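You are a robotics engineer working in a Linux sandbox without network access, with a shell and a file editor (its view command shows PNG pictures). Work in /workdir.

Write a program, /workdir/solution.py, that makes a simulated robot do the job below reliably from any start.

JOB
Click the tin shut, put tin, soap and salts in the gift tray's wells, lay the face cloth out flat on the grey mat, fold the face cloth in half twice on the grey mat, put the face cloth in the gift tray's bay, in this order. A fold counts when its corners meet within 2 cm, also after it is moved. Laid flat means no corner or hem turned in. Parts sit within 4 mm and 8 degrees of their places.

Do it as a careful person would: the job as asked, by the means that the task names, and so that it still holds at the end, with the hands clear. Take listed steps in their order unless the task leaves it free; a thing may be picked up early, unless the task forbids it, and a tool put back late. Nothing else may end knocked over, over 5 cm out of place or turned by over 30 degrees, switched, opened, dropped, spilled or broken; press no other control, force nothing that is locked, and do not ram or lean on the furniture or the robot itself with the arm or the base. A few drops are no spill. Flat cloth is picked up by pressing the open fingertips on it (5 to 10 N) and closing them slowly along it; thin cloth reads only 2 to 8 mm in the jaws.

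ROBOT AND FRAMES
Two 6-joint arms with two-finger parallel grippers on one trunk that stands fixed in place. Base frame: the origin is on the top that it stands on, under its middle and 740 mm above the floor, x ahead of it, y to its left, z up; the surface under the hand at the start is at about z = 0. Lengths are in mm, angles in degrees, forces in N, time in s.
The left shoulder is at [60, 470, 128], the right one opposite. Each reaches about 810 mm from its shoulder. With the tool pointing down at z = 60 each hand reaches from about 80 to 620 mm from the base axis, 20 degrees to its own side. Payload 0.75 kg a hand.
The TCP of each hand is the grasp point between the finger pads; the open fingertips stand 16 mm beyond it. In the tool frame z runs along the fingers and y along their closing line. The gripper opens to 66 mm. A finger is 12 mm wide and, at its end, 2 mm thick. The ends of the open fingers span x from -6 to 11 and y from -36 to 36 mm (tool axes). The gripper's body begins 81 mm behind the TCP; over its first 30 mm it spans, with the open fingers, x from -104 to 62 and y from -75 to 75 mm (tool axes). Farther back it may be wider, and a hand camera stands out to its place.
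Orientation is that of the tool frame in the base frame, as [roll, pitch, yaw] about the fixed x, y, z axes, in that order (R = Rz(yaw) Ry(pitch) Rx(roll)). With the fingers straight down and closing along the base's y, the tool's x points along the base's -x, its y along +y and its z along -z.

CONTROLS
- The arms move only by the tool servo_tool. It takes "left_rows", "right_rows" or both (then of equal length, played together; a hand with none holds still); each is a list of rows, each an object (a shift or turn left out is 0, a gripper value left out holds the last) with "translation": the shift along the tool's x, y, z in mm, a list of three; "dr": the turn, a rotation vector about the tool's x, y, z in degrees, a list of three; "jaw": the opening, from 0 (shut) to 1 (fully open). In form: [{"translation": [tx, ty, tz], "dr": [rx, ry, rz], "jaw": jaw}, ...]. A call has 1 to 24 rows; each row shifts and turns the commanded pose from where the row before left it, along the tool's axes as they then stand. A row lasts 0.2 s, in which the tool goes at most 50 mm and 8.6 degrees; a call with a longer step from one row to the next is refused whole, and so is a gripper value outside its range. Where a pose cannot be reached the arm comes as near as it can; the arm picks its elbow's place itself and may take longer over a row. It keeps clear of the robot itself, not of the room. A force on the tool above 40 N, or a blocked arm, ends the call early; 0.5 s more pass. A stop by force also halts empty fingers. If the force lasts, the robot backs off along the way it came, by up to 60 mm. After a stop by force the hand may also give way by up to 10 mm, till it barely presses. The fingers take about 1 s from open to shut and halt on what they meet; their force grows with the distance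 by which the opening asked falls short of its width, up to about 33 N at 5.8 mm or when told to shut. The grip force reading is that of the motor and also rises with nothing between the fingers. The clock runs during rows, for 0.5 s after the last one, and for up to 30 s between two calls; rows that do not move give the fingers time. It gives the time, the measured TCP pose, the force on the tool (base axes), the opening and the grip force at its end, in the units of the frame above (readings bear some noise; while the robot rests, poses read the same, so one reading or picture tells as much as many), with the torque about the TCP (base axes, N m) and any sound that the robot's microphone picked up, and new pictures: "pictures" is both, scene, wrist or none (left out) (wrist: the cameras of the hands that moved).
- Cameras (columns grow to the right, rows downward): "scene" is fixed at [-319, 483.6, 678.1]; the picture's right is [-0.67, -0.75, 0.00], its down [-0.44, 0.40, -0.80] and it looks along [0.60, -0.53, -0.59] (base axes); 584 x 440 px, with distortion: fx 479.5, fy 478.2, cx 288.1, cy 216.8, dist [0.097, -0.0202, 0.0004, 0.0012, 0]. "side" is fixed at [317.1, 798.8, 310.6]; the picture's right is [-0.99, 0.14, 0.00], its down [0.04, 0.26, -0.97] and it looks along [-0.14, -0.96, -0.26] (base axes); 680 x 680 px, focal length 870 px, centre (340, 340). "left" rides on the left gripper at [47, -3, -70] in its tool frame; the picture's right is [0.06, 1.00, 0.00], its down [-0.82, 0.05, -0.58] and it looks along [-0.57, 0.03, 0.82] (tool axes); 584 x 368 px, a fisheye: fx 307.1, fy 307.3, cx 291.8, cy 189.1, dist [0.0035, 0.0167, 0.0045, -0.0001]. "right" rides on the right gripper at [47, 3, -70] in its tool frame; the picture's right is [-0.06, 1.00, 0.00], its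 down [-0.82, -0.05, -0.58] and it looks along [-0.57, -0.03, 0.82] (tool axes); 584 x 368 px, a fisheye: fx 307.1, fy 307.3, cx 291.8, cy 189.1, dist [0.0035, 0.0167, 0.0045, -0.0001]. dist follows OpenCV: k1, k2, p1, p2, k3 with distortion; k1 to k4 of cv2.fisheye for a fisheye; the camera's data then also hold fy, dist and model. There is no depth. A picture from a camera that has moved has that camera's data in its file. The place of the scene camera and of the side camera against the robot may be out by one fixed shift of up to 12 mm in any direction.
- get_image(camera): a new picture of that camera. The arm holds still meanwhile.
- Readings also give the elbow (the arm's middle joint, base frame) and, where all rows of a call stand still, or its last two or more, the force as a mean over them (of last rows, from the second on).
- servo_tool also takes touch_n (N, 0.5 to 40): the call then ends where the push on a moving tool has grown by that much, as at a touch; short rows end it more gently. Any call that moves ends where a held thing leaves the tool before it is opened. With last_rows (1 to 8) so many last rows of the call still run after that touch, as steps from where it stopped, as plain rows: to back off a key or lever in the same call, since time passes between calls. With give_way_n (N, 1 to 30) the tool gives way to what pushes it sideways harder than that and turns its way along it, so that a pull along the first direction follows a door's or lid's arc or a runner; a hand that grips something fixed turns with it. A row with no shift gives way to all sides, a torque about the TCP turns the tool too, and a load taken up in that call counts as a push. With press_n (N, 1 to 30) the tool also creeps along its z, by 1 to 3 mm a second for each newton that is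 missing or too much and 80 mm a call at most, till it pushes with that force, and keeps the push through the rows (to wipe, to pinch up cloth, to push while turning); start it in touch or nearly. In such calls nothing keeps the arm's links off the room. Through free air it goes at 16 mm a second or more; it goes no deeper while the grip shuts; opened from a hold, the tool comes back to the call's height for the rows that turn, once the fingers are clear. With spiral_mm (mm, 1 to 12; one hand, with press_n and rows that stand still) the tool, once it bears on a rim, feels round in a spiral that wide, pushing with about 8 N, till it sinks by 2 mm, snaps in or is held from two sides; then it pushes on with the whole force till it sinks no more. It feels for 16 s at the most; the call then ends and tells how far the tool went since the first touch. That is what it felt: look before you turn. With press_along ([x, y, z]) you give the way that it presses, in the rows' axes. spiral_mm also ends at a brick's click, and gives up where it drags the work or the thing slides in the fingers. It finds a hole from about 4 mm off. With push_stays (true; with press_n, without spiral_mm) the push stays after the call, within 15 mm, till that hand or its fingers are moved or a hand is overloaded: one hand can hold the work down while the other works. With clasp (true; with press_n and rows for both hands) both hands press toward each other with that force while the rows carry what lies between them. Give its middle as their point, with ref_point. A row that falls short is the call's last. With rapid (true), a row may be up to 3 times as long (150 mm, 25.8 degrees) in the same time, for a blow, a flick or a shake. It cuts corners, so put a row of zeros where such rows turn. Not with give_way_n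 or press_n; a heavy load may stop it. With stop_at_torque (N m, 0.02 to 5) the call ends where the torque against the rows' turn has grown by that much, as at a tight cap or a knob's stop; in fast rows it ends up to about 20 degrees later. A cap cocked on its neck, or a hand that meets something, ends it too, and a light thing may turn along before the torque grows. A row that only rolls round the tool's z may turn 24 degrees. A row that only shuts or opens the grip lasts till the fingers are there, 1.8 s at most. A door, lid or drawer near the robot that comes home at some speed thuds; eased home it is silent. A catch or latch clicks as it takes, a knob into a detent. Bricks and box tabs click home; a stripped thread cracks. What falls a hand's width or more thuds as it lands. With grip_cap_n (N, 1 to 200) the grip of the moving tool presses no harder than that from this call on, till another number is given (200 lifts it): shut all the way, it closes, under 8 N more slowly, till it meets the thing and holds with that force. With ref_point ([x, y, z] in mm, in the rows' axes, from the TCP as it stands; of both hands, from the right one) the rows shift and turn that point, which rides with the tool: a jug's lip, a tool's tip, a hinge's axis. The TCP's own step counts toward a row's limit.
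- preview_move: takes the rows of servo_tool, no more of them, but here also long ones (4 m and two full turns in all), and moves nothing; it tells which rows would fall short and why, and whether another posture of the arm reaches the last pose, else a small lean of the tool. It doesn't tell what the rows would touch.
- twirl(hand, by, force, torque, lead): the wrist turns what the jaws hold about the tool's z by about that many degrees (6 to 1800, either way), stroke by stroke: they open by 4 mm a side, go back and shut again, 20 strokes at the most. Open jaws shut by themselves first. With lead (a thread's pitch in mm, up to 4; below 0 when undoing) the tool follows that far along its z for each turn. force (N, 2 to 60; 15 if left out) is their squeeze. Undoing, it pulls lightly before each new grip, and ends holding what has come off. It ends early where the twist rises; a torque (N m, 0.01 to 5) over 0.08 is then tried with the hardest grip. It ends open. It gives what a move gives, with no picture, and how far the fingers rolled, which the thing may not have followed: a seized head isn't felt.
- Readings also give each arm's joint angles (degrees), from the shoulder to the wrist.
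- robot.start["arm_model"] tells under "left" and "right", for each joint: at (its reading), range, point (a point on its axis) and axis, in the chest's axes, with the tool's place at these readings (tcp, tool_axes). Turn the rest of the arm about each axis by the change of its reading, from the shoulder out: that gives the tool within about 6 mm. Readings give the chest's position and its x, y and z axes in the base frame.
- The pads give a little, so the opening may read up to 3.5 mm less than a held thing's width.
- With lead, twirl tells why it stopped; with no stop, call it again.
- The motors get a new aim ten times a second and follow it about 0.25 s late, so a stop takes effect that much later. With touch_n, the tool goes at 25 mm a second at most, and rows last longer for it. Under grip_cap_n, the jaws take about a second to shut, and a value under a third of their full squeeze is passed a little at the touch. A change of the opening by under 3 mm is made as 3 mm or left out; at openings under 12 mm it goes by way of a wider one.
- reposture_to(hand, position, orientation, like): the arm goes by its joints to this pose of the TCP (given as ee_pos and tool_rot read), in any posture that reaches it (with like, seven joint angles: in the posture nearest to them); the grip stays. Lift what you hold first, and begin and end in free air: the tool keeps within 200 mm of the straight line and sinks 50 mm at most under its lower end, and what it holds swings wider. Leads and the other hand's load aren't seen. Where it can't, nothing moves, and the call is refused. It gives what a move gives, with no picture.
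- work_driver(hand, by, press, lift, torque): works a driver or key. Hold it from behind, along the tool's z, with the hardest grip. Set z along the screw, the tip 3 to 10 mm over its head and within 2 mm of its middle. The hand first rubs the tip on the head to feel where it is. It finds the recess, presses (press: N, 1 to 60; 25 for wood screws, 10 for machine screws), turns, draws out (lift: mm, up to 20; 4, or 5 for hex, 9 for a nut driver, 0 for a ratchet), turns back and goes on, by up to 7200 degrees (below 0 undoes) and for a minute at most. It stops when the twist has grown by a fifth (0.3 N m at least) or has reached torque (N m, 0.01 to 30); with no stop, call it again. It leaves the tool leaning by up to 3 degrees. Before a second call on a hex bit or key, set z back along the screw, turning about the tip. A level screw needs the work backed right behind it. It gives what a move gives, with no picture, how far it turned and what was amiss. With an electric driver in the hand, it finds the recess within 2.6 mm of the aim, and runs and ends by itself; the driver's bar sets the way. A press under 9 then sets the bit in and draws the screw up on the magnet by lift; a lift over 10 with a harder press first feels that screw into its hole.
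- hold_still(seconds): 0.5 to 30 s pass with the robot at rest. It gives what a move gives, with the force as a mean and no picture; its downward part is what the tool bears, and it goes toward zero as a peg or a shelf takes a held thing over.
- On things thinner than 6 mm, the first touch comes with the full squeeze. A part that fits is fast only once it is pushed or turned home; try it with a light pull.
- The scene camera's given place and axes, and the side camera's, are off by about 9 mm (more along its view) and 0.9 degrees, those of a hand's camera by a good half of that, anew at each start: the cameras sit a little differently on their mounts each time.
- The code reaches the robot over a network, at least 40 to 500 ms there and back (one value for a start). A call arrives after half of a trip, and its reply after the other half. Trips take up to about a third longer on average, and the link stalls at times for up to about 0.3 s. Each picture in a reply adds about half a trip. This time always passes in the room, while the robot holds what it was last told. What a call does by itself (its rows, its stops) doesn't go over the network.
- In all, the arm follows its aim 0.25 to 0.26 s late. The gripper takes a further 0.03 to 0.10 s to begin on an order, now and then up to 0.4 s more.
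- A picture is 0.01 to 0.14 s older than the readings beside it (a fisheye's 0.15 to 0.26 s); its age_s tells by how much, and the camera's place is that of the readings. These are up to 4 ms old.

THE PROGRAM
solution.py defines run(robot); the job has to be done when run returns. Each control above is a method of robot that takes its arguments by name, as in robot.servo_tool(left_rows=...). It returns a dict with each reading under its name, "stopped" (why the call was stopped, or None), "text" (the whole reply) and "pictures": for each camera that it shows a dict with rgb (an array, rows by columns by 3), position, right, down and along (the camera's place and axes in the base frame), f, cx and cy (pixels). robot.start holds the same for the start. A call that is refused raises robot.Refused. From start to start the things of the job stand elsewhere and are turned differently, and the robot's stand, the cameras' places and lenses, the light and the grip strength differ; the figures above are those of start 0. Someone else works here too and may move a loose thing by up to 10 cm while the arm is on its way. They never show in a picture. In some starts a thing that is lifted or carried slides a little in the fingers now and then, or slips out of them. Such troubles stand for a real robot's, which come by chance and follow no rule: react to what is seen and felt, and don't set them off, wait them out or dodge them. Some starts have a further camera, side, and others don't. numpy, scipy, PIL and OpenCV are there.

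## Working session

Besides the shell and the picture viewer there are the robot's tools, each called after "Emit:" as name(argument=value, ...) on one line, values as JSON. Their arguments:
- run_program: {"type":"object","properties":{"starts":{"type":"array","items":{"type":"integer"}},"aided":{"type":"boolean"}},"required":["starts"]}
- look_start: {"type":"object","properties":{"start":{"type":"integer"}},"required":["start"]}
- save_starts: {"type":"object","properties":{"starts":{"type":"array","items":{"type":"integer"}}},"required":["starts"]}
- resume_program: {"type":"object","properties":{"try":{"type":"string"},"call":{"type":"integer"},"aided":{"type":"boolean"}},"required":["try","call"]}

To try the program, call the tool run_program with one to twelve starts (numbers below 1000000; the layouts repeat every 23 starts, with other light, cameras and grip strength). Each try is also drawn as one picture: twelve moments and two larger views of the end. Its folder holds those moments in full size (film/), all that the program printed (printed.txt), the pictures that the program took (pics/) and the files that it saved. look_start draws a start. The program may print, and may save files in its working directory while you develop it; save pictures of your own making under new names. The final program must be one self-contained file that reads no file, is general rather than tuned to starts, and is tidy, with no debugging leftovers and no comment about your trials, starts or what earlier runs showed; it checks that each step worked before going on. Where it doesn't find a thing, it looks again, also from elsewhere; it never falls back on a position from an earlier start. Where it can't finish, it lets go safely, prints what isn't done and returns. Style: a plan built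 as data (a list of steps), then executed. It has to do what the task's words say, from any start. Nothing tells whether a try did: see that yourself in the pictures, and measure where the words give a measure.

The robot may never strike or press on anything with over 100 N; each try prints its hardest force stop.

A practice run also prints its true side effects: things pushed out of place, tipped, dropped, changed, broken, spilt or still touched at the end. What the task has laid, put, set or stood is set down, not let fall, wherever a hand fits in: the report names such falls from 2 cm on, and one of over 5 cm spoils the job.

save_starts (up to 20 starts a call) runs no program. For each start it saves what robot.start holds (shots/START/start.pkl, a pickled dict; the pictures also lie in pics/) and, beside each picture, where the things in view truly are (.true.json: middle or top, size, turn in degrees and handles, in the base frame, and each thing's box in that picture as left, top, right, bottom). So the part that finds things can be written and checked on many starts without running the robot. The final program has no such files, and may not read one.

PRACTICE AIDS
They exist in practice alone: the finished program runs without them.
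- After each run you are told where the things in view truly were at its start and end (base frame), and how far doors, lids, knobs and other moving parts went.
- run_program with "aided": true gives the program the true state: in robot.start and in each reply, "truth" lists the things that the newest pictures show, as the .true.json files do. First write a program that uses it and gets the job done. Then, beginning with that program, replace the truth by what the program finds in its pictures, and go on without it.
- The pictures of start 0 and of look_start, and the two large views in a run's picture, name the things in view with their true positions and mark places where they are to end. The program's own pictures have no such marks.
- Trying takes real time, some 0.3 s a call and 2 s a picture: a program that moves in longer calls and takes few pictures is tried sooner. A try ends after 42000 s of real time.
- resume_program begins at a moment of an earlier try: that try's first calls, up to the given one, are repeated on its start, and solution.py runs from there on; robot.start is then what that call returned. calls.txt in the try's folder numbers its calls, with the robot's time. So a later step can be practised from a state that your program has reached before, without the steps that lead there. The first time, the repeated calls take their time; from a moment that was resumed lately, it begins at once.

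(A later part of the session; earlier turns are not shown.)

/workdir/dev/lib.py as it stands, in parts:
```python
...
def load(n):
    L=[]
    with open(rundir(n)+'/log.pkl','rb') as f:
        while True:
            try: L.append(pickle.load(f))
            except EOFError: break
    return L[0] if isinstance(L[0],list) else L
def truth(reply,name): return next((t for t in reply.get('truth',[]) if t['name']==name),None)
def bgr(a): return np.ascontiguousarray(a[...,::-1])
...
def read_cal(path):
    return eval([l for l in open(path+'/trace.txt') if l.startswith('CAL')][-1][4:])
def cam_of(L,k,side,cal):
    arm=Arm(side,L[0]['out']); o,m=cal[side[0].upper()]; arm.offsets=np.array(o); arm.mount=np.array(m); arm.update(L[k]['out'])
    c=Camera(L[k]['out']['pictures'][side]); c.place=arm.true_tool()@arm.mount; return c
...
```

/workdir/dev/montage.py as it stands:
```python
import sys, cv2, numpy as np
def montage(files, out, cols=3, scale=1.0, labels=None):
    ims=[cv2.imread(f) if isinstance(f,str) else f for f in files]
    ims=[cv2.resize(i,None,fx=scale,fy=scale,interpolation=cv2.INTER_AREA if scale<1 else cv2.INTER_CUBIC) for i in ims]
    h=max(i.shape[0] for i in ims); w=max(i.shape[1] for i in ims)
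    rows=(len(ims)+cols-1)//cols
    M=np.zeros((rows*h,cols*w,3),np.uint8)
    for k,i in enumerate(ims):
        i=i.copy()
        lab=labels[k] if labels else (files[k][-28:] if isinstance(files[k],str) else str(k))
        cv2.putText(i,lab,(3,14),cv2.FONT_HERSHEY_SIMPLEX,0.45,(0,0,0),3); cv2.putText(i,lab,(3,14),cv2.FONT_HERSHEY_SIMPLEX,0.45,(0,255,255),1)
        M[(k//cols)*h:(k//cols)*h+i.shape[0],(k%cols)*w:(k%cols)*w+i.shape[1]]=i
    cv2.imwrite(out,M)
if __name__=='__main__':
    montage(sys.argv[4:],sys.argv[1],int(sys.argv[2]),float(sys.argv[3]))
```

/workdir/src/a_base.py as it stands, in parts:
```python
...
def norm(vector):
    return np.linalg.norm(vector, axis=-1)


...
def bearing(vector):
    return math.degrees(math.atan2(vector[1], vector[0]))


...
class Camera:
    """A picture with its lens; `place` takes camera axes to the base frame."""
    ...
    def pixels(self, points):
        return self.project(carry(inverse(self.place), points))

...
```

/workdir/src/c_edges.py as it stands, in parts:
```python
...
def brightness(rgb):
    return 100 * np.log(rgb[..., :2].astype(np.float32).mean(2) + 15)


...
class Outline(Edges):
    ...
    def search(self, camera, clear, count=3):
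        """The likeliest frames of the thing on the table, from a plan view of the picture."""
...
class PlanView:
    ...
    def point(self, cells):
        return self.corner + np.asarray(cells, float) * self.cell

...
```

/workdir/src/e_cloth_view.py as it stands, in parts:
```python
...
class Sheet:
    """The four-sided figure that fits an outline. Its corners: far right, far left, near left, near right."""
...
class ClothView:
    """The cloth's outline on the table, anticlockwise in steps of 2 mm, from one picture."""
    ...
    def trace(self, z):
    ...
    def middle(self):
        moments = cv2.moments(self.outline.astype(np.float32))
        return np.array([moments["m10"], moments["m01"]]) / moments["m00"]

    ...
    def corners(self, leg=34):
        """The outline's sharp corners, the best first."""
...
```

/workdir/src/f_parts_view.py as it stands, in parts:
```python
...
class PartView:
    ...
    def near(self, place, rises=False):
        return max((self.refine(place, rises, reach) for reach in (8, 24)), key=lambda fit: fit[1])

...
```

View /workdir/tmp/m1.png

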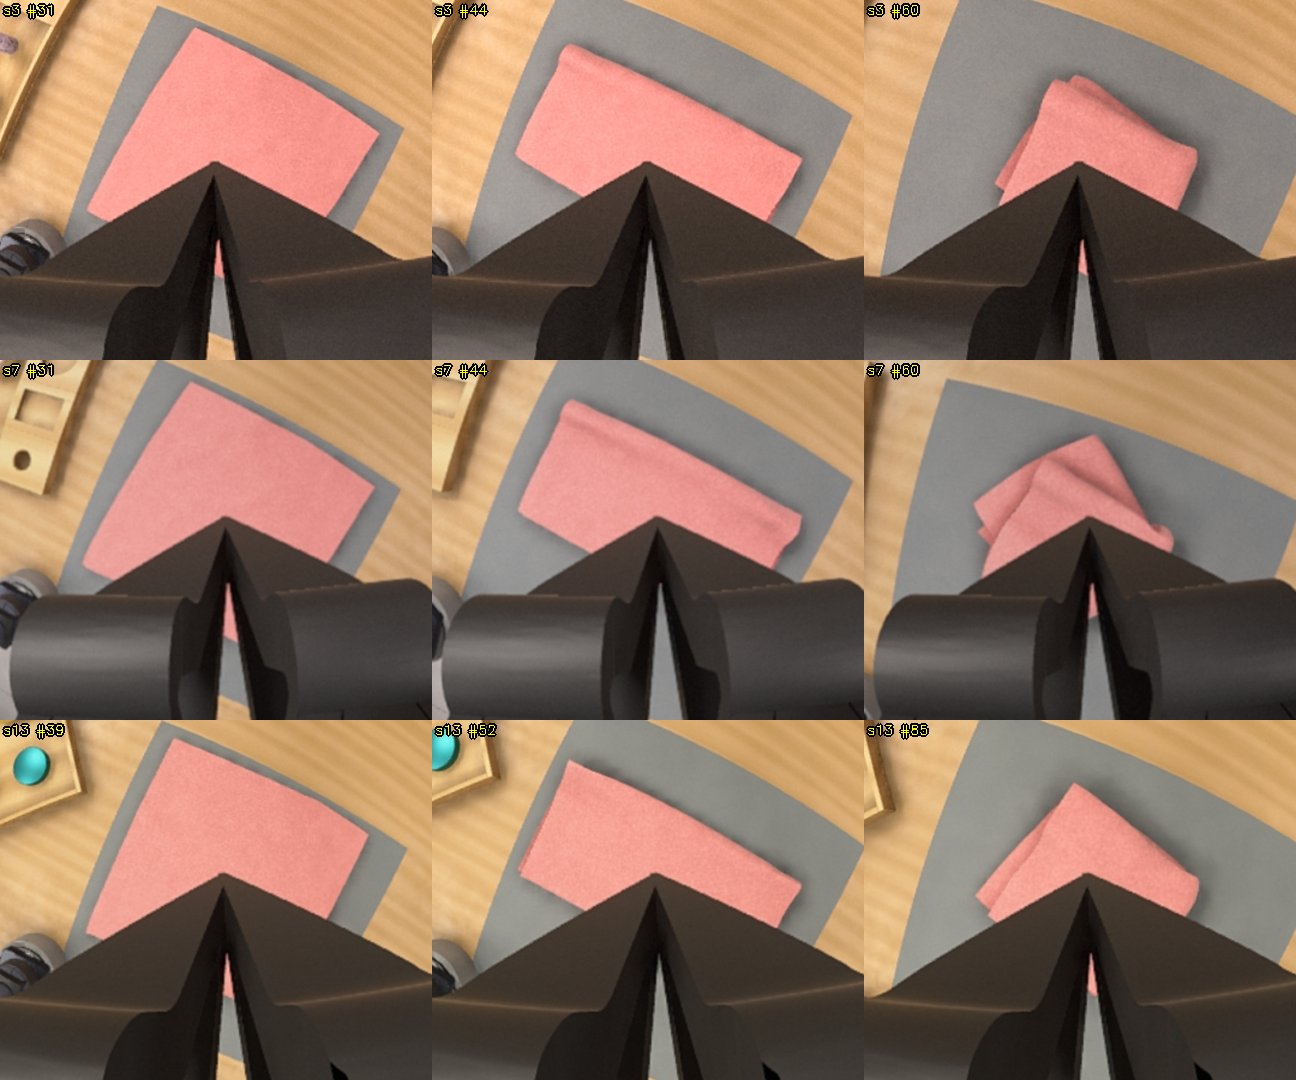

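```bash
cd /workdir && cat > dev/t26.py <<'E'
exec(open('/workdir/dev/lib.py').read())
# shear of flat states and the lateral mismatch after fold 1
import re
for run in (13,14,15):
  for d in sorted(glob.glob('/workdir/runs/%03d_*'%run)):
    prev=None
    for l in open(d+'/trace.txt'):
        m=re.search(r'cloth .*?(\[\[.*\]\]) ([\d.]+) ([\d.]+)',l)
        if not m: continue
        C=np.array(eval(m.group(1)),float); o=float(m.group(2))
        if o>0.96: prev=C
        elif prev is not None and 0.44<o<0.6 and C[:,2].max()<25:
            a=(prev[1]-prev[0]+prev[2]-prev[3])[:2]/2; b=(prev[3]-prev[0]+prev[2]-prev[1])[:2]/2
            if abs(a[0])<abs(b[0]): a,b=b,a
            a*=np.sign(a[0]); b*=np.sign(b[1])
            far=np.argsort(-prev[:,0])[:2]; near=np.argsort(prev[:,0])[:2]; far=far[np.argsort(prev[far,1])]; near=near[np.argsort(prev[near,1])]
            print(run,d.split('start')[1],'sides %.0f %.0f'%(norm(a),norm(b)),'side dir %.1f hem dir %.1f shear %.1f'%(bearing(a),bearing(b)-90,bearing(b)-90-bearing(a)),'near-far',(C[near]-C[far])[:,:2].tolist()); break
E
python3 dev/t26.py
python3 - <<'E'
exec(open('/workdir/dev/lib.py').read())
im=np.full((420,1260,3),255,np.uint8)
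for k,(s,i) in enumerate(((3,31),(7,31),(13,39))):
    d='/workdir/runs/015_start%d'%s; L=load(d); cal=read_cal(d); c0=cam_of(L,i-1,'right',cal); shut=cam_of(L,i,'right',cal)
    darker = cv2.GaussianBlur(brightness(c0.rgb) - brightness(shut.rgb), (0, 0), 1.5) > 30
    hidden = ndimage.binary_dilation(ndimage.binary_opening(darker, iterations=2), iterations=4)
    shut.rgb = np.where(hidden[..., None], c0.rgb, shut.rgb); v=ClothView(shut); S=Sheet(v.outline)
    f=lambda p:np.round(np.array([210+420*k,210])+1.25*np.stack([-(p[...,1]-S.middle[1]),-(p[...,0]-S.middle[0])],-1)).astype(np.int32)
    cv2.polylines(im,[f(S.corners)],True,(200,200,200)); cv2.polylines(im,[f(v.outline)],True,(0,0,200))
    for p in np.array(truth(L[i]['out'],'face cloth')['own_corners']): cv2.circle(im,tuple(f(p)),3,(200,0,0),-1)
    print(s,[(round(c.angle),c.point.round().tolist()) for c in v.corners()],truth(L[i]['out'],'face cloth')['own_corners'])
cv2.imwrite('/workdir/tmp/m1.png',im)
E
```

```text
13 10 sides 278 275 side dir -10.6 hem dir -9.9 shear 0.6 near-far [[-3.0, 3.0], [-8.0, 5.0]]
13 11 sides 277 277 side dir -1.3 hem dir -0.2 shear 1.1 near-far [[-10.0, 1.0], [-8.0, 3.0]]
13 12 sides 277 277 side dir -1.2 hem dir 0.0 shear 1.2 near-far [[-19.0, 9.0], [-10.0, 7.0]]
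13 14 sides 278 277 side dir -1.2 hem dir -0.4 shear 0.8 near-far [[-7.0, 2.0], [-11.0, 4.0]]
13 16 sides 278 277 side dir -1.1 hem dir -0.1 shear 1.0 near-far [[-9.0, 2.0], [-11.0, 2.0]]
13 5 sides 277 277 side dir -9.6 hem dir -9.0 shear 0.6 near-far [[6.0, 8.0], [-10.0, 9.0]]
14 12 sides 276 276 side dir -0.5 hem dir 0.6 shear 1.1 near-far [[-8.0, 0.0], [-11.0, 2.0]]
14 15 sides 273 276 side dir 1.9 hem dir 1.0 shear -0.9 near-far [[16.0, -10.0], [5.0, -9.0]]
14 4 sides 277 271 side dir -2.3 hem dir -1.6 shear 0.7 near-far [[-7.0, 2.0], [-7.0, 4.0]]
14 5 sides 275 273 side dir 2.6 hem dir 1.7 shear -0.9 near-far [[-9.0, -5.0], [-7.0, -2.0]]
14 6 sides 277 275 side dir -1.6 hem dir -0.8 shear 0.7 near-far [[17.0, -6.0], [5.0, -1.0]]
14 8 sides 274 277 side dir 0.4 hem dir -0.4 shear -0.8 near-far [[-30.0, -13.0], [-45.0, -9.0]]
15 13 sides 275 274 side dir -0.4 hem dir 0.6 shear 1.0 near-far [[9.0, -10.0], [-4.0, -7.0]]
15 18 sides 271 274 side dir -2.4 hem dir -2.1 shear 0.3 near-far [[0.0, -72.0], [-113.0, 101.0]]
15 3 sides 274 270 side dir -7.3 hem dir -3.3 shear 4.1 near-far [[-30.0, 19.0], [-8.0, 17.0]]
15 4 sides 277 276 side dir -1.8 hem dir -1.1 shear 0.6 near-far [[76.0, 84.0], [-153.0, -50.0]]
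15 7 sides 274 271 side dir -5.5 hem dir -1.7 shear 3.9 near-far [[-15.0, 10.0], [-8.0, 11.0]]
3 [(96, [374.0, -87.0]), (86, [358.0, -362.0]), (95, [84.0, -328.0]), (78, [98.0, -48.0])] [[349.0, -358.0, 3.0], [364.0, -88.0, 4.0], [93.0, -53.0, 3.0], [77.0, -323.0, 8.0]]
7 [(88, [353.0, -353.0]), (94, [361.0, -81.0]), (86, [74.0, -331.0]), (87, [84.0, -51.0])] [[355.0, -352.0, 3.0], [362.0, -84.0, 4.0], [90.0, -55.0, 3.0], [81.0, -328.0, 7.0]]
13 [(90, [361.0, -59.0]), (92, [85.0, -331.0]), (96, [360.0, -334.0]), (85, [83.0, -52.0])] [[86.0, -329.0, 3.0], [360.0, -329.0, 4.0], [358.0, -57.0, 3.0], [82.0, -53.0, 4.0]]
```

View /workdir/tmp/m1.png

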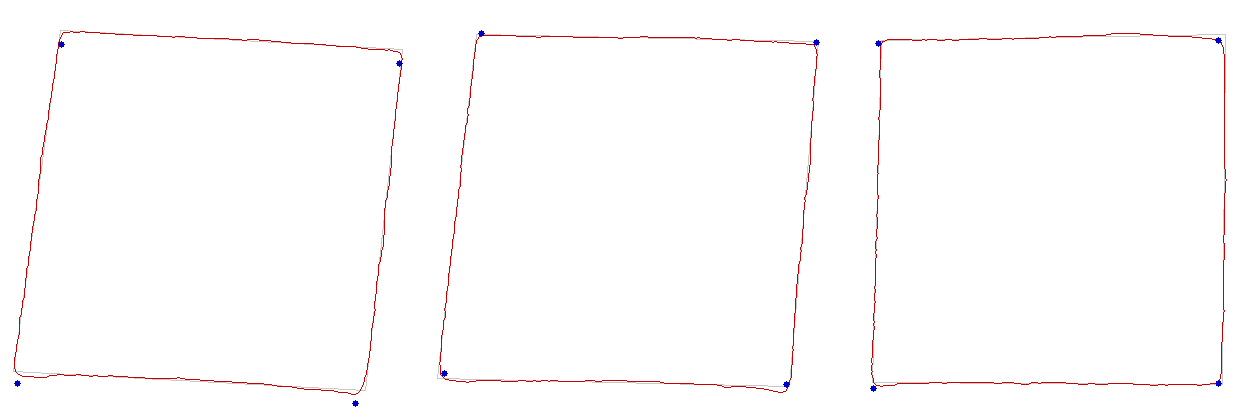

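```bash
cd /workdir && python3 -c "import mujoco;print(mujoco.__version__)"; mkdir -p sim && cat > sim/rep.py <<'E'
# my own rough stand-in for the cloth, to try fold paths
import mujoco, numpy as np, cv2, math, time, sys, pickle
from scipy.spatial.transform import Rotation
np.set_printoptions(suppress=True,linewidth=200,precision=1)
def turn(v): return cv2.Rodrigues(np.radians(np.asarray(v,float)))[0]
DOWN=np.diag([-1.,1,-1])
def rot(p): return turn([p[5],-p[4],0])@turn([0,0,p[3]])@DOWN
def hand(n,x):
    f=lambda s,k:f'''<body name="{n}{k}"><joint name="{n}{k}" type="slide" axis="0 {s} 0" range="0 .034" damping="40" armature=".2"/>
      <geom type="mesh" mesh="f{k}" mass=".03" friction="1.5" contype="2" conaffinity="1" condim="4"/></body>'''
    return f'''<body name="m{n}" mocap="true" pos="{x} 0 .5"/><body name="{n}" pos="{x} 0 .5" gravcomp="1"><freejoint/><inertial pos="0 0 0" mass="1" diaginertia=".01 .01 .01"/>{f(1,"a")}{f(-1,"b")}</body>'''
def finger(s):
    return ' '.join('%g %g %g'%(x/1e3,s*y/1e3,z/1e3) for z,w,t in((0,6,2),(-25,8,8),(-70,14,18)) for x in(-w,w) for y in(0,t))
class Sim:
    def __init__(s,N=11,young=3e3,thick=.003,mass=.03,mu=1.0,mu_mat=1.0,solref='0.01 1',dt=.002,csolref='0.006 1',damp=0.0005):
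        s.N=N; sp=.28/(N-1)
        el=f'<elasticity young="{young}" poisson="0" thickness="{thick}" elastic2d="bend" damping="0"/>' if young else ''
        s.m=mujoco.MjModel.from_xml_string(f'''<mujoco><size memory="200M"/><option timestep="{dt}" solver="CG" iterations="60" tolerance="1e-6" integrator="Euler" jacobian="sparse"/>
        <asset><mesh name="fa" vertex="{finger(1)}"/><mesh name="fb" vertex="{finger(-1)}"/></asset>
        <worldbody><geom type="plane" size="1 1 .1" friction="{mu_mat}" contype="4" conaffinity="1" priority="1"/>
        {hand("L",.5)}{hand("R",-.5)}
        <flexcomp name="c" type="grid" count="{N} {N} 1" spacing="{sp} {sp} {sp}" pos="0 0 .003" radius=".003" dim="2" mass="{mass}">
        <edge equality="true" solref="{solref}"/><contact selfcollide="auto" internal="false" friction="{mu}" solref="{csolref}" condim="3" contype="1" conaffinity="1"/>{el}</flexcomp></worldbody>
        <equality><weld body1="L" body2="mL" solref=".01 1"/><weld body1="R" body2="mR" solref=".01 1"/>
        <joint joint1="La" joint2="Lb" solref=".005 1"/><joint joint1="Ra" joint2="Rb" solref=".005 1"/></equality>
        <actuator>{"".join(f'<position joint="{j}" kp="3000" forcerange="-8 8"/>' for j in("La","Lb","Ra","Rb"))}</actuator></mujoco>''')
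        s.m.dof_damping[16:]=damp
        s.d=mujoco.MjData(s.m); s.pose={'L':np.array([500.,0,500,0,0,0]),'R':np.array([-500.,0,500,0,0,0])}; s.gap={'L':64.,'R':64.}; s.film=[]
        for h in 'LR': s.put(h,s.pose[h],64)
    def aim(s,h,p,g):
        k='LR'.index(h); s.d.mocap_pos[k]=p[:3]/1e3; s.d.mocap_quat[k]=np.roll(Rotation.from_matrix(rot(p)).as_quat(),1); s.d.ctrl[2*k:2*k+2]=g/2e3
    def put(s,h,p,g):
        k='LR'.index(h); p=np.array(p,float); s.aim(h,p,g); s.pose[h]=p; s.gap[h]=g
        s.d.qpos[9*k:9*k+9]=np.r_[s.d.mocap_pos[k],s.d.mocap_quat[k],g/2e3,g/2e3]; s.d.qvel[8*k:8*k+8]=0; mujoco.mj_forward(s.m,s.d)
    def wait(s,t): mujoco.mj_step(s.m,s.d,int(t/s.m.opt.timestep))
    def move(s,paths,speed=130,gap=None,t=None):
        for ps in zip(*paths.values()):
            a={h:s.pose[h] for h in paths}; g0=dict(s.gap); b={h:np.array(p,float) for h,p in zip(paths,ps)}
            T=t or max(max(np.linalg.norm((b[h]-a[h])[:3])/speed,np.linalg.norm((b[h]-a[h])[3:])/60) for h in paths)
            n=max(1,int(T/.01))
            for i in range(1,n+1):
                for h in paths:
                    s.pose[h]=a[h]+(b[h]-a[h])*i/n
                    if gap is not None: s.gap[h]=g0[h]+(gap-g0[h])*i/n
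                    s.aim(h,s.pose[h],s.gap[h])
                s.wait(.01)
    def jaw(s,hs,g,t=.6): s.move({h:[s.pose[h]] for h in hs},gap=g,t=t); s.wait(.15)
    def jaws(s,h): k='LR'.index(h); return 1e3*s.d.qpos[9*k+7:9*k+9].sum()
    def V(s): return s.d.flexvert_xpos.reshape(s.N,s.N,3)*1e3
    def C(s): V=s.V(); return np.array([V[0,0],V[-1,0],V[-1,-1],V[0,-1]])
    def save(s): return (s.d.qpos.copy(),s.d.qvel.copy(),dict(s.pose),dict(s.gap))
    def load(s,st):
        s.d.qpos[:]=st[0]; s.d.qvel[:]=st[1]; s.pose=dict(st[2]); s.gap=dict(st[3])
        for h in 'LR': s.aim(h,s.pose[h],s.gap[h])
        mujoco.mj_forward(s.m,s.d)
    def snap(s,tag=''): s.film.append((tag,s.V().copy(),dict(s.pose),{h:s.jaws(h) for h in 'LR'}))
    def tell(s):
        C=s.C(); D=np.linalg.norm(C[:,None,:2]-C[None,:,:2],axis=-1); top=s.V()[...,2].max()
        if D.max()<120: Q=C-C.mean(0); return '<4:%.0f x%s y%s z%s top%.0f>'%(D.max(),*(np.round(a).astype(int) for a in(Q[:,0],Q[:,1],C[:,2])),top)
        if max(D[0,1],D[2,3])<70: return '<2 %s %s top%.0f>'%(np.round(C[0]-C[1]).astype(int),np.round(C[3]-C[2]).astype(int),top)
        return '<%s top%.0f>'%(np.round(C).astype(int).tolist(),top)
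def draw(fr,az,el,size=260,scale=.75,centre=None):
    tag,V,pose,gap=fr; N=len(V); R=turn([el-90,0,0])@turn([0,0,-az]); c=V.reshape(-1,3).mean(0) if centre is None else centre
    P=lambda X:(X-c)@R.T; im=np.full((size,size,3),255,np.uint8); T=[]
    for i in range(N-1):
        for j in range(N-1):
            for t in((V[i,j],V[i+1,j],V[i+1,j+1]),(V[i,j],V[i+1,j+1],V[i,j+1])):
                q=P(np.array(t)); n=np.cross(q[1]-q[0],q[2]-q[0]); n/=np.linalg.norm(n); T.append((q[:,2].mean(),q,np.array((150,150,255) if n[2]>0 else (255,190,130))*(.55+.45*abs(n[2]))))
    px=lambda q:np.round((np.c_[q[:,0],-q[:,1]]*scale+size/2)*8).astype(np.int32)
    for _,q,col in sorted(T,key=lambda t:t[0]): cv2.fillPoly(im,[px(q)],col.tolist(),shift=3); cv2.polylines(im,[px(q)],True,(90,90,90),1,cv2.LINE_AA,3)
    for h,p in pose.items():
        for sg in(1,-1): cv2.polylines(im,[px(P(p[:3]+np.array([[0,sg*(gap[h]/2+1),0],[0,sg*(gap[h]/2+8),-70]])@rot(p).T))],False,(0,0,0),2,shift=3)
    for k,q in enumerate(px(P(np.array([V[0,0],V[-1,0],V[-1,-1],V[0,-1]])))): cv2.circle(im,tuple(int(x) for x in q//8),3,[(0,0,255),(0,160,0),(255,0,0),(0,200,200)][k],-1)
    cv2.putText(im,tag,(2,12),0,.4,(0,0,0)); return im
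def sheet(frames,views,cols=6,**k):
    ims=[draw(f,*v,**k) for f in frames for v in views]; ims+=[ims[0]*0+255]*(-len(ims)%cols)
    cv2.imwrite('/workdir/tmp/m1.png',np.vstack([np.hstack(ims[i:i+cols]) for i in range(0,len(ims),cols)]))
def St(x,y,z,yaw,lx=0,ly=0): return np.array([x,y,z,yaw,lx,ly],float)
def up(p,z=0,x=0,y=0): return p+np.array([x,y,z,0,0,0])
def pinch(s,grips,top=6,gap=64,low=None):
    for h,p in grips.items(): s.put(h,up(p,top+12),gap)
    low=top-4.5 if low is None else low
    s.move({h:[up(p,low)] for h,p in grips.items()},speed=50); s.wait(.1); s.jaw(grips,0,.9)
def let_go(s,hs,gap=24,back=45):
    s.jaw(hs,gap,.4); B={h:s.pose[h]-np.r_[back*rot(s.pose[h])[:,2],0,0,0] for h in hs}
    s.move({h:[b,up(b,30)] for h,b in B.items()}); 
    for h in hs: s.put(h,St(500 if h=='L' else -500,0,500,0),64)
    s.wait(.4)
def laying(end,way,run,lean,length=140):
    way=np.array(way,float)
    return [np.r_[end[:2]+way*run*(sh-1),h*length/140+end[2],end[3],end[4:]-way*lean*np.clip(sh/.8,0,1)] for sh,h in zip([-.05,0,.2,.4,.6,.8,1.],[157,132,90,54,24,2,0])]
def fold1_mid(s):
    G={'L':St(0,124,0,-90,0,-8),'R':St(0,-124,0,90,0,8)}; pinch(s,G); g=[s.jaws(h) for h in G]
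    s.move({h:[up(p,35),up(p,110,-25)]+laying(up(p,18,55),(1,0),170,40) for h,p in G.items()}); s.snap('laid'); let_go(s,G); s.snap('strip'); return g
E
cat > sim/a1.py <<'E'
from rep import *
from multiprocessing import Pool
def job(kw):
    t=time.time(); s=Sim(**kw); g=fold1_mid(s); out=[kw,np.array(g),s.tell()]
    m=s.V().reshape(-1,3).mean(0); p=St(m[0]+22,m[1],0,0); pinch(s,{'R':p},12,low=3); out.append('%.1f'%s.jaws('R'))
    s.move({'R':[up(p,40),up(p,120),up(p,180,0,-100)]}); s.wait(.5); s.snap('hang'); out.append(s.tell())
    s.move({'R':laying(up(p,24,0,90),(0,1),220,35)}); let_go(s,'R',34); s.snap('square'); out.append(s.tell()); print(*out,'%.0fs/%.0f'%(time.time()-t,s.d.time),flush=True); return s.film[1:]
R=Pool(2).map(job,[dict(young=0),dict(young=3e3),dict(young=1e4),dict(young=3e4)])
sheet([f for r in R for f in r],[(-30,30),(0,90)],6,size=220,scale=.7)
E
cd sim && timeout 550 python3 a1.py
```

```text
3.10.0
{'young': 0} [0. 0.] <[[-142, -139, 2], [136, -136, 2], [134, 140, 1], [-143, 138, 3]] top3> 0.0 <[[-143, -140, 1], [135, -135, 1], [131, 141, 1], [-145, 138, 2]] top2> <[[-144, -142, 0], [134, -134, 0], [130, 142, 1], [-147, 137, 3]] top3> 4s/15
{'young': 3000.0} [0. 0.] <[[-143, -140, 0], [137, -138, -2], [136, 140, -2], [-140, 139, 3]] top3> 0.0 <[[-144, -140, 1], [134, -138, 1], [133, 139, 1], [-144, 138, 2]] top2> <[[-146, -140, -4], [134, -137, -2], [131, 140, 2], [-146, 139, 3]] top3> 4s/15
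{'young': 30000.0} [ 0. -0.] <[[-144, -139, 1], [135, -139, 1], [136, 141, -5], [-143, 141, 1]] top2> 0.0 <[[-146, -138, -1], [133, -138, 0], [135, 140, -1], [-145, 141, 2]] top2> <[[-149, -137, -1], [129, -138, 1], [132, 139, 2], [-146, 142, 2]] top2> 4s/15
{'young': 10000.0} [0. 0.] <[[-143, -139, -8], [135, -138, 0], [136, 138, 2], [-141, 140, 3]] top3> 0.0 <[[-145, -139, -6], [132, -138, 2], [132, 138, 2], [-144, 138, 3]] top3> <[[-148, -140, -2], [131, -139, 1], [132, 139, -3], [-147, 139, 2]] top2> 4s/15
```

```bash
cd /workdir/sim && python3 - <<'E'
s=open('rep.py').read()
s=s.replace('solref=".01 1"/><weld body1="R" body2="mR" solref=".01 1"/>','solref=".025 1" solimp=".5 .5 .001"/><weld body1="R" body2="mR" solref=".025 1" solimp=".5 .5 .001"/>')
s=s.replace('solref="{csolref}" condim="3"','solref="{csolref}" solimp="{imp}" condim="3"').replace('damp=0.0005)','damp=0.0005,imp=".99 .999 .002",cone="pyramidal",eimp=".9 .95 .001",ratio=1,it=60)')
s=s.replace('conaffinity="1" priority="1"/>','conaffinity="1" priority="1" solref="{csolref}" solimp="{imp}"/>').replace('condim="4"/>','condim="3" priority="1" solref="{csolref}" solimp="{imp}"/>').replace('friction="1.5"','friction="2"')
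s=s.replace('jacobian="sparse"','jacobian="sparse" cone="{cone}" impratio="{ratio}"').replace('iterations="60"','iterations="{it}"').replace('<edge equality="true" solref="{solref}"/>','<edge equality="true" solref="{solref}" solimp="{eimp}"/>')
s=s.replace('''s.wait(.1); s.jaw(grips,0,.9)''','''s.wait(.2); s.jaw(grips,0,.9)''').replace("low=top-4.5 if low is None else low","low=top-4 if low is None else low").replace("mu_mat=1.0","mu_mat=0.7")
open('rep.py','w').write(s)
E
cat > a2.py <<'E'
from rep import *
from multiprocessing import Pool
def job(kw):
    t=time.time(); s=Sim(**kw); p=St(0,124,0,-90,0,-8); s.put('L',up(p,18),64); s.move({'L':[up(p,2)]},speed=50); s.wait(.3); z=s.d.qpos[2]*1e3; zz=s.V()[...,2].min()
    s.jaw('L',0,.9); s.snap('shut'); g=s.jaws('L'); s.move({'L':[up(p,100)]}); s.snap('up'); print(kw,'z %.1f min %.1f gap %.1f top %.0f'%(z,zz,g,s.V()[...,2].max()),'%.0fs/%.0f'%(time.time()-t,s.d.time),flush=True); return s.film
R=Pool(2).map(job,[dict(young=3e3),dict(young=3e3,cone='elliptic',ratio=10),dict(young=3e3,imp='.999 .9999 .002'),dict(young=3e3,imp='.999 .9999 .002',cone='elliptic',ratio=10,it=200)])
sheet([f for r in R for f in r],[(-150,30)],4,size=260,scale=.8)
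E
timeout 550 python3 a2.py
```

```text
multiprocessing.pool.RemoteTraceback: 
"""
Traceback (most recent call last):
  File "/workdir/sim/a2.py", line 4, in job
    t=time.time(); s=Sim(**kw); p=St(0,124,0,-90,0,-8); s.put('L',up(p,18),64); s.move({'L':[up(p,2)]},speed=50); s.wait(.3); z=s.d.qpos[2]*1e3; zz=s.V()[...,2].min()
                     ~~~^^^^^^
  File "/workdir/sim/rep.py", line 21, in __init__
    {hand("L",.5)}{hand("R",-.5)}
     ~~~~^^^^^^^^
  File "/workdir/sim/rep.py", line 11, in hand
    return f'''<body name="m{n}" mocap="true" pos="{x} 0 .5"/><body name="{n}" pos="{x} 0 .5" gravcomp="1"><freejoint/><inertial pos="0 0 0" mass="1" diaginertia=".01 .01 .01"/>{f(1,"a")}{f(-1,"b")}</body>'''
                                                                                                                                                                                  ~^^^^^^^
  File "/workdir/sim/rep.py", line 10, in <lambda>
    <geom type="mesh" mesh="f{k}" mass=".03" friction="2" contype="2" conaffinity="1" condim="3" priority="1" solref="{csolref}" solimp="{imp}"/></body>'''
                                                                                                                       ^^^^^^^
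NameError: name 'csolref' is not defined
"""

The above exception was the direct cause of the following exception:

Traceback (most recent call last):
  File "/workdir/sim/a2.py", line 6, in <module>
    R=Pool(2).map(job,[dict(young=3e3),dict(young=3e3,cone='elliptic',ratio=10),dict(young=3e3,imp='.999 .9999 .002'),dict(young=3e3,imp='.999 .9999 .002',cone='elliptic',ratio=10,it=200)])
NameError: name 'csolref' is not defined
```

```bash
cd /workdir/sim && sed -i 's/def hand(n,x):/def hand(n,x,csolref,imp):/; s/{hand("L",.5)}{hand("R",-.5)}/{hand("L",.5,csolref,imp)}{hand("R",-.5,csolref,imp)}/' rep.py && timeout 550 python3 a2.py 2>&1 | tail -8
```

```text
{'young': 3000.0} z 2.5 min -0.6 gap 2.9 top 31 1s/2
WARNING: Nan, Inf or huge value in QACC at DOF 57. The simulation is unstable. Time = 0.0640.

{'young': 3000.0, 'cone': 'elliptic', 'ratio': 10} z 499.8 min 0.6 gap 0.0 top 4 3s/0
WARNING: Nan, Inf or huge value in QACC at DOF 237. The simulation is unstable. Time = 0.3780.

{'young': 3000.0, 'imp': '.999 .9999 .002'} z 500.0 min 2.6 gap 0.0 top 33491 3s/0
{'young': 3000.0, 'imp': '.999 .9999 .002', 'cone': 'elliptic', 'ratio': 10, 'it': 200} z 499.8 min -0.0 gap 0.0 top 5 4s/0
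```

```bash
cd /workdir/sim && python3 - <<'E'
s=open('rep.py').read()
s=s.replace('damping="40" armature=".2"','damping="4" armature=".05"').replace('kp="3000" forcerange="-8 8"','kp="600" forcerange="-{clamp} {clamp}"').replace('it=60)','it=60,clamp=1.0,arm=0.0)').replace('mass=".03" friction','mass=".0001" friction')
s=s.replace("s.m.dof_damping[16:]=damp","s.m.dof_damping[16:]=damp; s.m.dof_armature[16:]=arm; mujoco.mj_setConst(s.m,mujoco.MjData(s.m))")
open('rep.py','w').write(s)
s=open('a2.py').read()
s=s.replace("up(p,2)","up(p,4)").replace(s[s.index("R=Pool"):s.index("sheet(")],"R=Pool(2).map(job,[dict(imp='.95 .99 .002'),dict(imp='.95 .99 .002',arm=.001,damp=.002),dict(imp='.9 .95 .002',arm=.002,damp=.003),dict(imp='.98 .995 .002',arm=.001,damp=.002,clamp=2)])\n")
open('a2.py','w').write(s)
E
timeout 550 python3 a2.py 2>&1 | tail -8
```

```text
{'imp': '.95 .99 .002', 'arm': 0.001, 'damp': 0.002} z 4.1 min 1.4 gap 0.0 top 3 1s/2
{'imp': '.9 .95 .002', 'arm': 0.002, 'damp': 0.003} z 4.0 min 2.1 gap 0.0 top 3 1s/2
{'imp': '.95 .99 .002'} z 4.0 min 0.6 gap -0.0 top 3 1s/2
{'imp': '.98 .995 .002', 'arm': 0.001, 'damp': 0.002, 'clamp': 2} z 4.1 min 0.6 gap 0.1 top 3 1s/2
```

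View /workdir/tmp/m1.png

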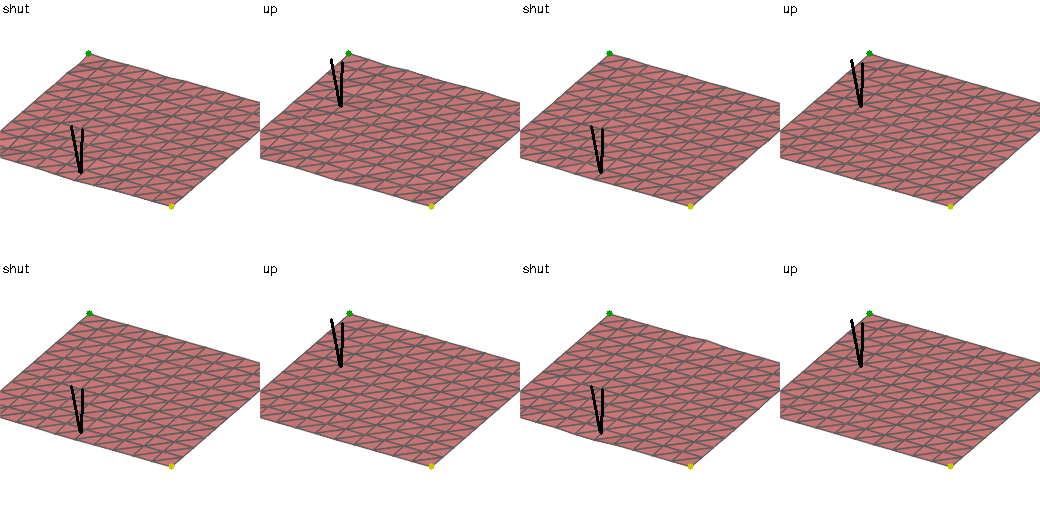

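```bash
cd /workdir/sim && python3 - <<'E'
s=open('rep.py').read()
s=s.replace('<joint joint1="La"','''{"".join(f'<connect body1="{h}" body2="c_{i}" anchor="0 0 0" active="false" solref=".006 1" solimp=".95 .99 .001"/>' for h in "LR" for i in range(30))}<joint joint1="La"''')
s=s.replace('imp=".99 .999 .002"','imp=".9 .95 .002"').replace('contype="2" conaffinity="1"','contype="0" conaffinity="0"')
old=s[s.index("def pinch("):s.index("def laying(")]
new='''def pinch(s,grips,layers=1,lines=2):
    V=s.V().copy(); N=s.N; E=[]; b0=s.m.body('c_0').id
    for h,p in grips.items():
        s.put(h,p,56); R=rot(p); k=2+30*'LR'.index(h); D=np.linalg.norm(V[...,:2]-p[:2],axis=-1); found=[]
        for f in np.argsort(D.ravel()):
            ij=np.array(divmod(f,N))
            if D[tuple(ij)]<32 and all(np.linalg.norm(np.clip(V[tuple(ij)][2]-V[tuple(q)][2],-99,99))>3 and np.abs(ij-q).max()>2 for q in found): found.append(ij)
        found=sorted(found,key=lambda q:-V[tuple(q)][2])[:layers][::-1]
        ok=lambda q:(q>=0).all() and (q<N).all()
        for n,ij in enumerate(found):
            dirs=[np.array(a) for a in((1,0),(-1,0),(0,1),(0,-1))]
            vec=lambda a:(V[tuple(ij+a)]-V[tuple(ij)]) if ok(ij+a) else V[tuple(ij)]-V[tuple(ij-a)]
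            a=max(dirs,key=lambda a:vec(a)@R[:,1]); side=[b for b in dirs if a@b==0 and ok(ij+b)]; b=min(side,key=lambda b:D[tuple(ij+b)])
            for q in [ij,ij+b][:lines]:
                x=((V[tuple(q)]-p[:3])@R)[0]
                for t in(-1,0,1):
                    if ok(q+t*a):
                        a0=(V[tuple(q+t*a)]-p[:3])@R; a1=np.array([x,t*(2.6+5*n),-3 if t else -30.7]); a1[2]-=6*n; a1[2]+=a0[2]*0
                        s.m.eq_obj2id[k]=b0+(q+t*a)@[N,1]; s.m.eq_data[k,:6]=np.r_[a0/1e3,0,0,0]; s.d.eq_active[k]=1; E.append((k,a0,a1)); k+=1
        s.gap[h]=10*len(found); s.aim(h,p,s.gap[h])
    for u in np.linspace(0,1,60):
        for k,a0,a1 in E:
            w=np.array([u,1-math.cos(u*math.pi/2),math.sin(u*math.pi/2)]); s.m.eq_data[k,:3]=(a0+(a1-a0)*w)/1e3
        s.wait(.012)
def let_go(s,hs,**k):
    s.wait(.2)
    for h in hs: k=2+30*'LR'.index(h); s.d.eq_active[k:k+30]=0; s.put(h,St(500 if h=='L' else -500,0,500,0),64)
    s.wait(1.)
'''
s=s.replace(old,new)
open('rep.py','w').write(s)
s=open('a1.py').read()
s=s.replace("pinch(s,{'R':p},12,low=3)","pinch(s,{'R':p},2)").replace("let_go(s,'R',34)","let_go(s,'R')").replace("out=[kw,np.array(g),s.tell()]","out=[kw,s.tell()]").replace("out.append('%.1f'%s.jaws('R'))","pass").replace("dict(young=0),dict(young=3e3),dict(young=1e4),dict(young=3e4)","dict(young=0),dict(young=1e3),dict(young=3e3),dict(young=1e4)")
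open('a1.py','w').write(s)
E
timeout 550 python3 a1.py 2>&1 | tail -8
```

```text
{'young': 0} <2 [-24 -27  -1] [ 2 -1  6] top17> <4:63 x[-14   2   4   9] y[-27  -9   5  31] z[81 52 53 68] top217> <[[-77, 9, 3], [-43, -20, 3], [27, -31, 3], [69, 28, 3]] top94> 9s/12
{'young': 1000.0} <2 [ 3 -1  6] [ 2 -1  6] top15> <4:72 x[-16   1   8   8] y[-31  -9   4  36] z[79 54 53 70] top217> <4:54 x[-26  -2   3  26] y[ 17  -9 -11   4] z[4 8 3 3] top65> 10s/12
{'young': 3000.0} <2 [ 3 -1  6] [ 2 -1  6] top14> <4:54 x[-15  -1   3  13] y[-18 -12   3  27] z[78 54 54 68] top217> <4:72 x[-29 -23  42   9] y[-1 -7  7  1] z[3 3 3 3] top56> 9s/12
{'young': 10000.0} <2 [ 3 -1  6] [ 2 -1  6] top14> <4:59 x[-19   0   4  15] y[-19 -11   1  29] z[83 55 55 68] top217> <4:41 x[ -4   1  15 -12] y[ -1 -11  -9  22] z[15  7  3  3] top40> 10s/12
```

View /workdir/tmp/m1.png

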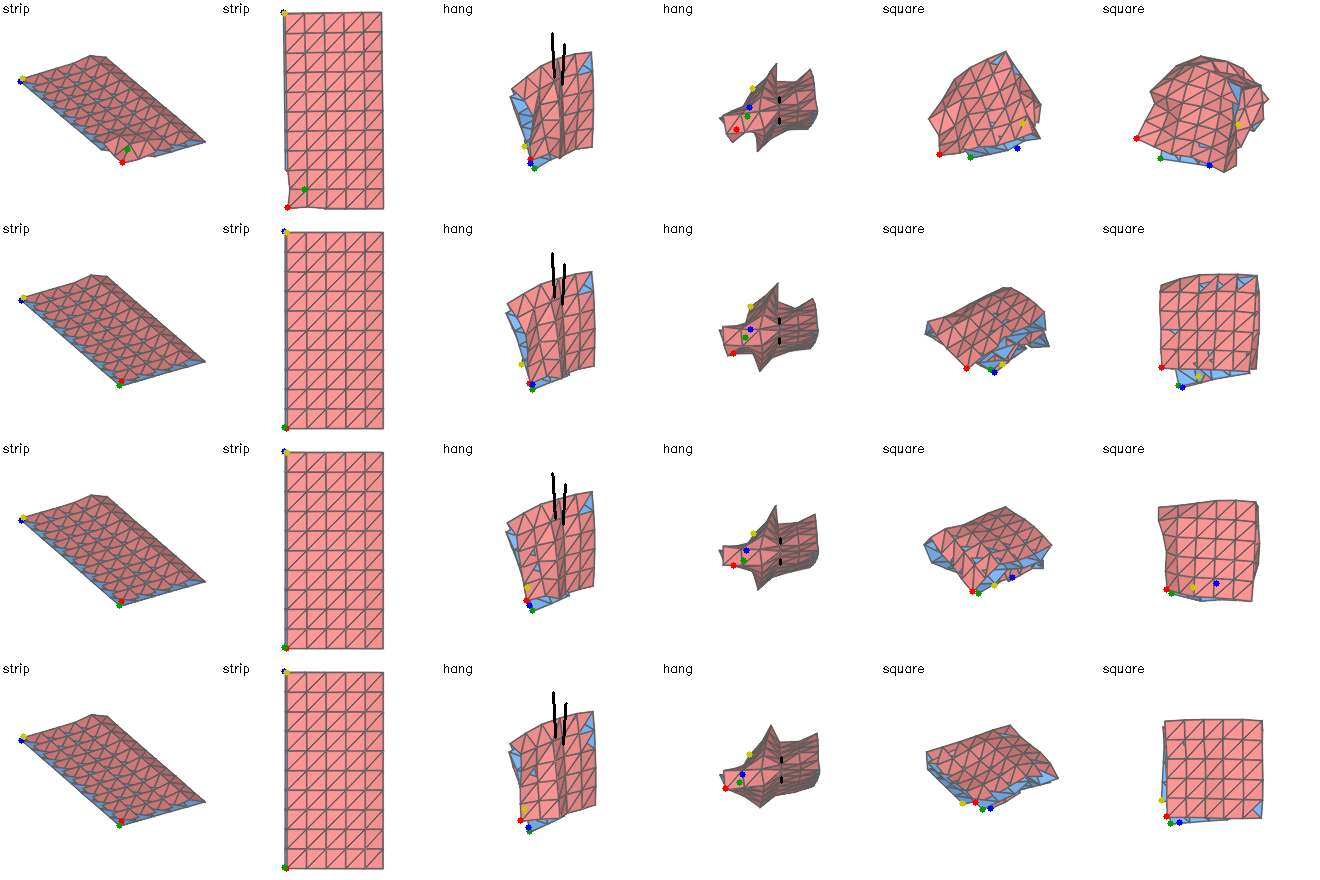

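```bash
cd /workdir/sim && python3 - <<'E'
s=open('a1.py').read()
s=s.replace("dict(young=0),dict(young=1e3),dict(young=3e3),dict(young=1e4)","dict(young=2e4),dict(young=5e4),dict(young=1e5),dict(young=2e5,dt=.001),dict(young=2e4,solref='.02 1'),dict(young=5e4,solref='.02 1'),dict(young=5e4,solref='.04 1'),dict(young=5e4,solref='.005 1')")
s=s[:s.index("sheet(")]
open('a1.py','w').write(s)
E
timeout 550 python3 a1.py 2>&1 | tail -8; cd ..; grep -h "hang <\|lay \|square" runs/014_start{5,6,8,12,15,4}/trace.txt | cut -c1-110 | head -24; grep -h "cloth \[\[" runs/01[345]_start*/trace.txt | grep -E "\] (1.0|0.99) " | awk '{print $NF}' | sort -n | uniq -c | tr '\n' ' '
```

```text
{'young': 50000.0} <2 [ 3 -1  6] [ 2 -1  6] top14> <4:70 x[-13   8   8  -3] y[-39  -6  15  30] z[92 57 59 75] top217> <4:23 x[-7  0  6  0] y[10 -7 -8  5] z[19 14  8  3] top38> 9s/12
{'young': 20000.0} <2 [ 3 -1  6] [ 2 -1  6] top14> <4:42 x[-19   6   8   5] y[-19  -6   9  16] z[91 57 58 70] top217> <4:31 x[-10   1   8   1] y[ 14  -7 -11   4] z[16 13  8  3] top47> 10s/12
{'young': 100000.0} <2 [ 3 -1  6] [ 0 -2  6] top14> <4:77 x[-10   4  10  -3] y[-41  -8  13  36] z[88 59 60 79] top217> <4:19 x[-5  0  6  0] y[ 9 -7 -7  5] z[19 14  9  3] top30> 9s/12
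{'young': 200000.0, 'dt': 0.001} <2 [ 3 -3  6] [-1 -3  6] top14> <4:117 x[-6  3  7 -5] y[-65   3  10  52] z[92 59 61 83] top217> <4:17 x[-4 -1  5  0] y[ 7 -6 -7  5] z[18 13  8  3] top27> 16s/12
{'young': 20000.0, 'solref': '.02 1'} <2 [0 4 6] [2 3 6] top14> <4:59 x[-20   7  13   0] y[-31  -8  17  23] z[82 45 49 59] top217> <4:30 x[-8 -4 10  2] y[ 14  -8 -10   4] z[18 11  8  3] top28> 9s/12
{'young': 50000.0, 'solref': '.02 1'} <2 [0 3 6] [1 2 6] top14> <4:56 x[-17   6  12  -1] y[-31  -6  16  21] z[84 47 51 61] top217> <4:27 x[-7 -2  9  1] y[13 -8 -9  5] z[15  9  7  3] top28> 9s/12
{'young': 50000.0, 'solref': '.04 1'} <2 [-6 11  6] [ 3 10  6] top14> <4:61 x[-18   3  19  -4] y[-34  -1  15  19] z[67 22 37 38] top217> <4:42 x[-16  -7  18   4] y[ 19 -10  -6  -2] z[15  4  8  3] top24> 9s/12
{'young': 50000.0, 'solref': '.005 1'} <2 [ 3 -1  6] [ 2 -1  6] top14> <4:91 x[-11   5   0   5] y[-51  -9  21  39] z[101  62  63  77] top217> <4:42 x[-16   3  13   0] y[ 17  -9 -13   5] z[19 12  7  3] top55> 9s/12
! hang <4:48 al[-25 -11  12  23] ac[-2  9  1 -8] z[53 49 50 57] top204>
! lay 190 45 40 <4:27 al[-6 -7  2 10] ac[ -7  11   5 -10] z[14 10  4  3] top46>
! lay 250 25 90 <4:26 al[-4 -7 -3 14] ac[-9  8  7 -7] z[14 11  3  3] top46>
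! square [148. 143. 147. 145.] 4.4 <4:26 al[-4 -7 -3 14] ac[-9  8  7 -7] z[14 10  3  3] top40>
! hang <4:40 al[-24  -4  12  16] ac[ 0  1 -1  1] z[75 68 64 79] top208>
! lay 190 45 50 <4:35 al[ -6 -10  -8  24] ac[ 1  4 -2 -2] z[15  8  3  3] top42>
! lay 250 25 100 <4:37 al[ -6 -12  -7  25] ac[-2  4 -2 -1] z[16  7  3  3] top46>
! square [151. 141. 153. 138.] 3.2 <4:37 al[ -6 -12  -8  25] ac[-2  4 -1 -1] z[16  7  3  3] top39>
! hang <4:68 al[-33  -2   1  34] ac[ -3 -16  11   8] z[52 48 15 48] top203>
! lay 250 35 100 <4:61 al[ -6  -4 -25  36] ac[ -3 -22  14  11] z[14  3  3  2] top44>
! lay 190 35 100 <4:70 al[ -5  -5 -29  40] ac[  0 -21  17   4] z[15  3  3  2] top42>
! square [134. 138. 180. 165.] 32.6 <4:71 al[ -5  -5 -30  40] ac[  0 -21  17   4] z[14  3  3  2] top46>
! hang <4:62 al[ -8  17  26 -35] ac[-5 12 -8  1] z[50 37 50 53] top212>
! lay 290 45 100 <4:35 al[ -2 -10  16  -3] ac[-2 17 -8 -7] z[11  3  4 20] top45>
! lay 220 35 100 <4:40 al[-5 -8 20 -7] ac[ -1  15 -13  -2] z[10  3  5 19] top44>
! square [142. 140. 151. 139.] 4.7 <4:40 al[-5 -9 20 -6] ac[  0  16 -13  -3] z[10  3  5 19] top38>
! hang <4:45 al[-23 -17  18  22] ac[ 3 -2 -7  7] z[80 74 72 80] top208>
! lay 290 45 90 <4:31 al[-4 -7 -8 19] ac[ 1 -6 -6 10] z[17 11  3  3] top46>
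! lay 220 35 100 <4:35 al[-7 -6 -7 21] ac[ 3 -9 -6 12] z[16 10  3  3] top49>
! square [146. 139. 156. 138.] 4.0 <4:35 al[-7 -6 -7 21] ac[ 3 -9 -6 12] z[16 10  3  3] top47>
! hang <4:59 al[-17  14  27 -24] ac[ -5  33 -16 -12] z[61 45 71 66] top204>
! lay 190 45 100 <4:76 al[ -7 -17  30  -6] ac[ -5  39 -21 -13] z[3 3 5 8] top44>
! lay 250 25 100 <4:81 al[ -6 -19  35 -10] ac[ -3  36 -24  -9] z[3 3 6 8] top49>
! square [148. 145. 148. 147.] 11.9 <4:81 al[ -6 -20  35  -9] ac[ -3  36 -24  -9] z[3 3 6 8] top39>
      1 6.0      11 7.0       5 8.0       1 9.0       3 10.0       1 13.0       1 17.0 
```

```bash
cd /workdir && python3 - <<'E'
exec(open('/workdir/dev/lib.py').read())
ims=[];labs=[]
for d in sorted(glob.glob('runs/01[345]_*')):
    L=load(d)
    if 'side' not in L[0]['out']['pictures']: continue
    got=set()
    for i,c in enumerate(L):
        pic=(c['out'].get('pictures') or {}).get('side'); t=truth(c['out'],'face cloth')
        if pic is None or not t: continue
        C=np.array(t['own_corners']); D=norm(C[:,None,:2]-C[None,:,:2])
        kind='strip' if 0.44<t['lies_open']<0.56 and t['top_z']<33 and np.sort(D.ravel())[7]<50 else 'hang' if t['top_z']>190 and D.max()<90 else None
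        if kind is None or kind in got: continue
        got.add(kind); cam=Camera(pic); p=np.array(t['centre'])
        if kind=='strip': p=np.array([p[0],C[:,1].max()-20,12]); r=85
        else: r=110
        u,v=cam.pixels(p); r=cam.focal[0]*r/norm(p-cam.place[:3,3]); h=90 if kind=='strip' else 90
        if kind=='hang': continue
        M=np.array([[210/r,0,210-u*210/r],[0,210/r,h-v*210/r]]); ims.append(cv2.warpAffine(bgr(pic['rgb']),M,(420,2*h),flags=cv2.INTER_CUBIC)); labs.append(d[5:]+' top%.0f'%t['top_z'])
montage(ims[:15],'/workdir/tmp/m1.png',3,1,labs); print(len(ims))
E
```

```text
14
```

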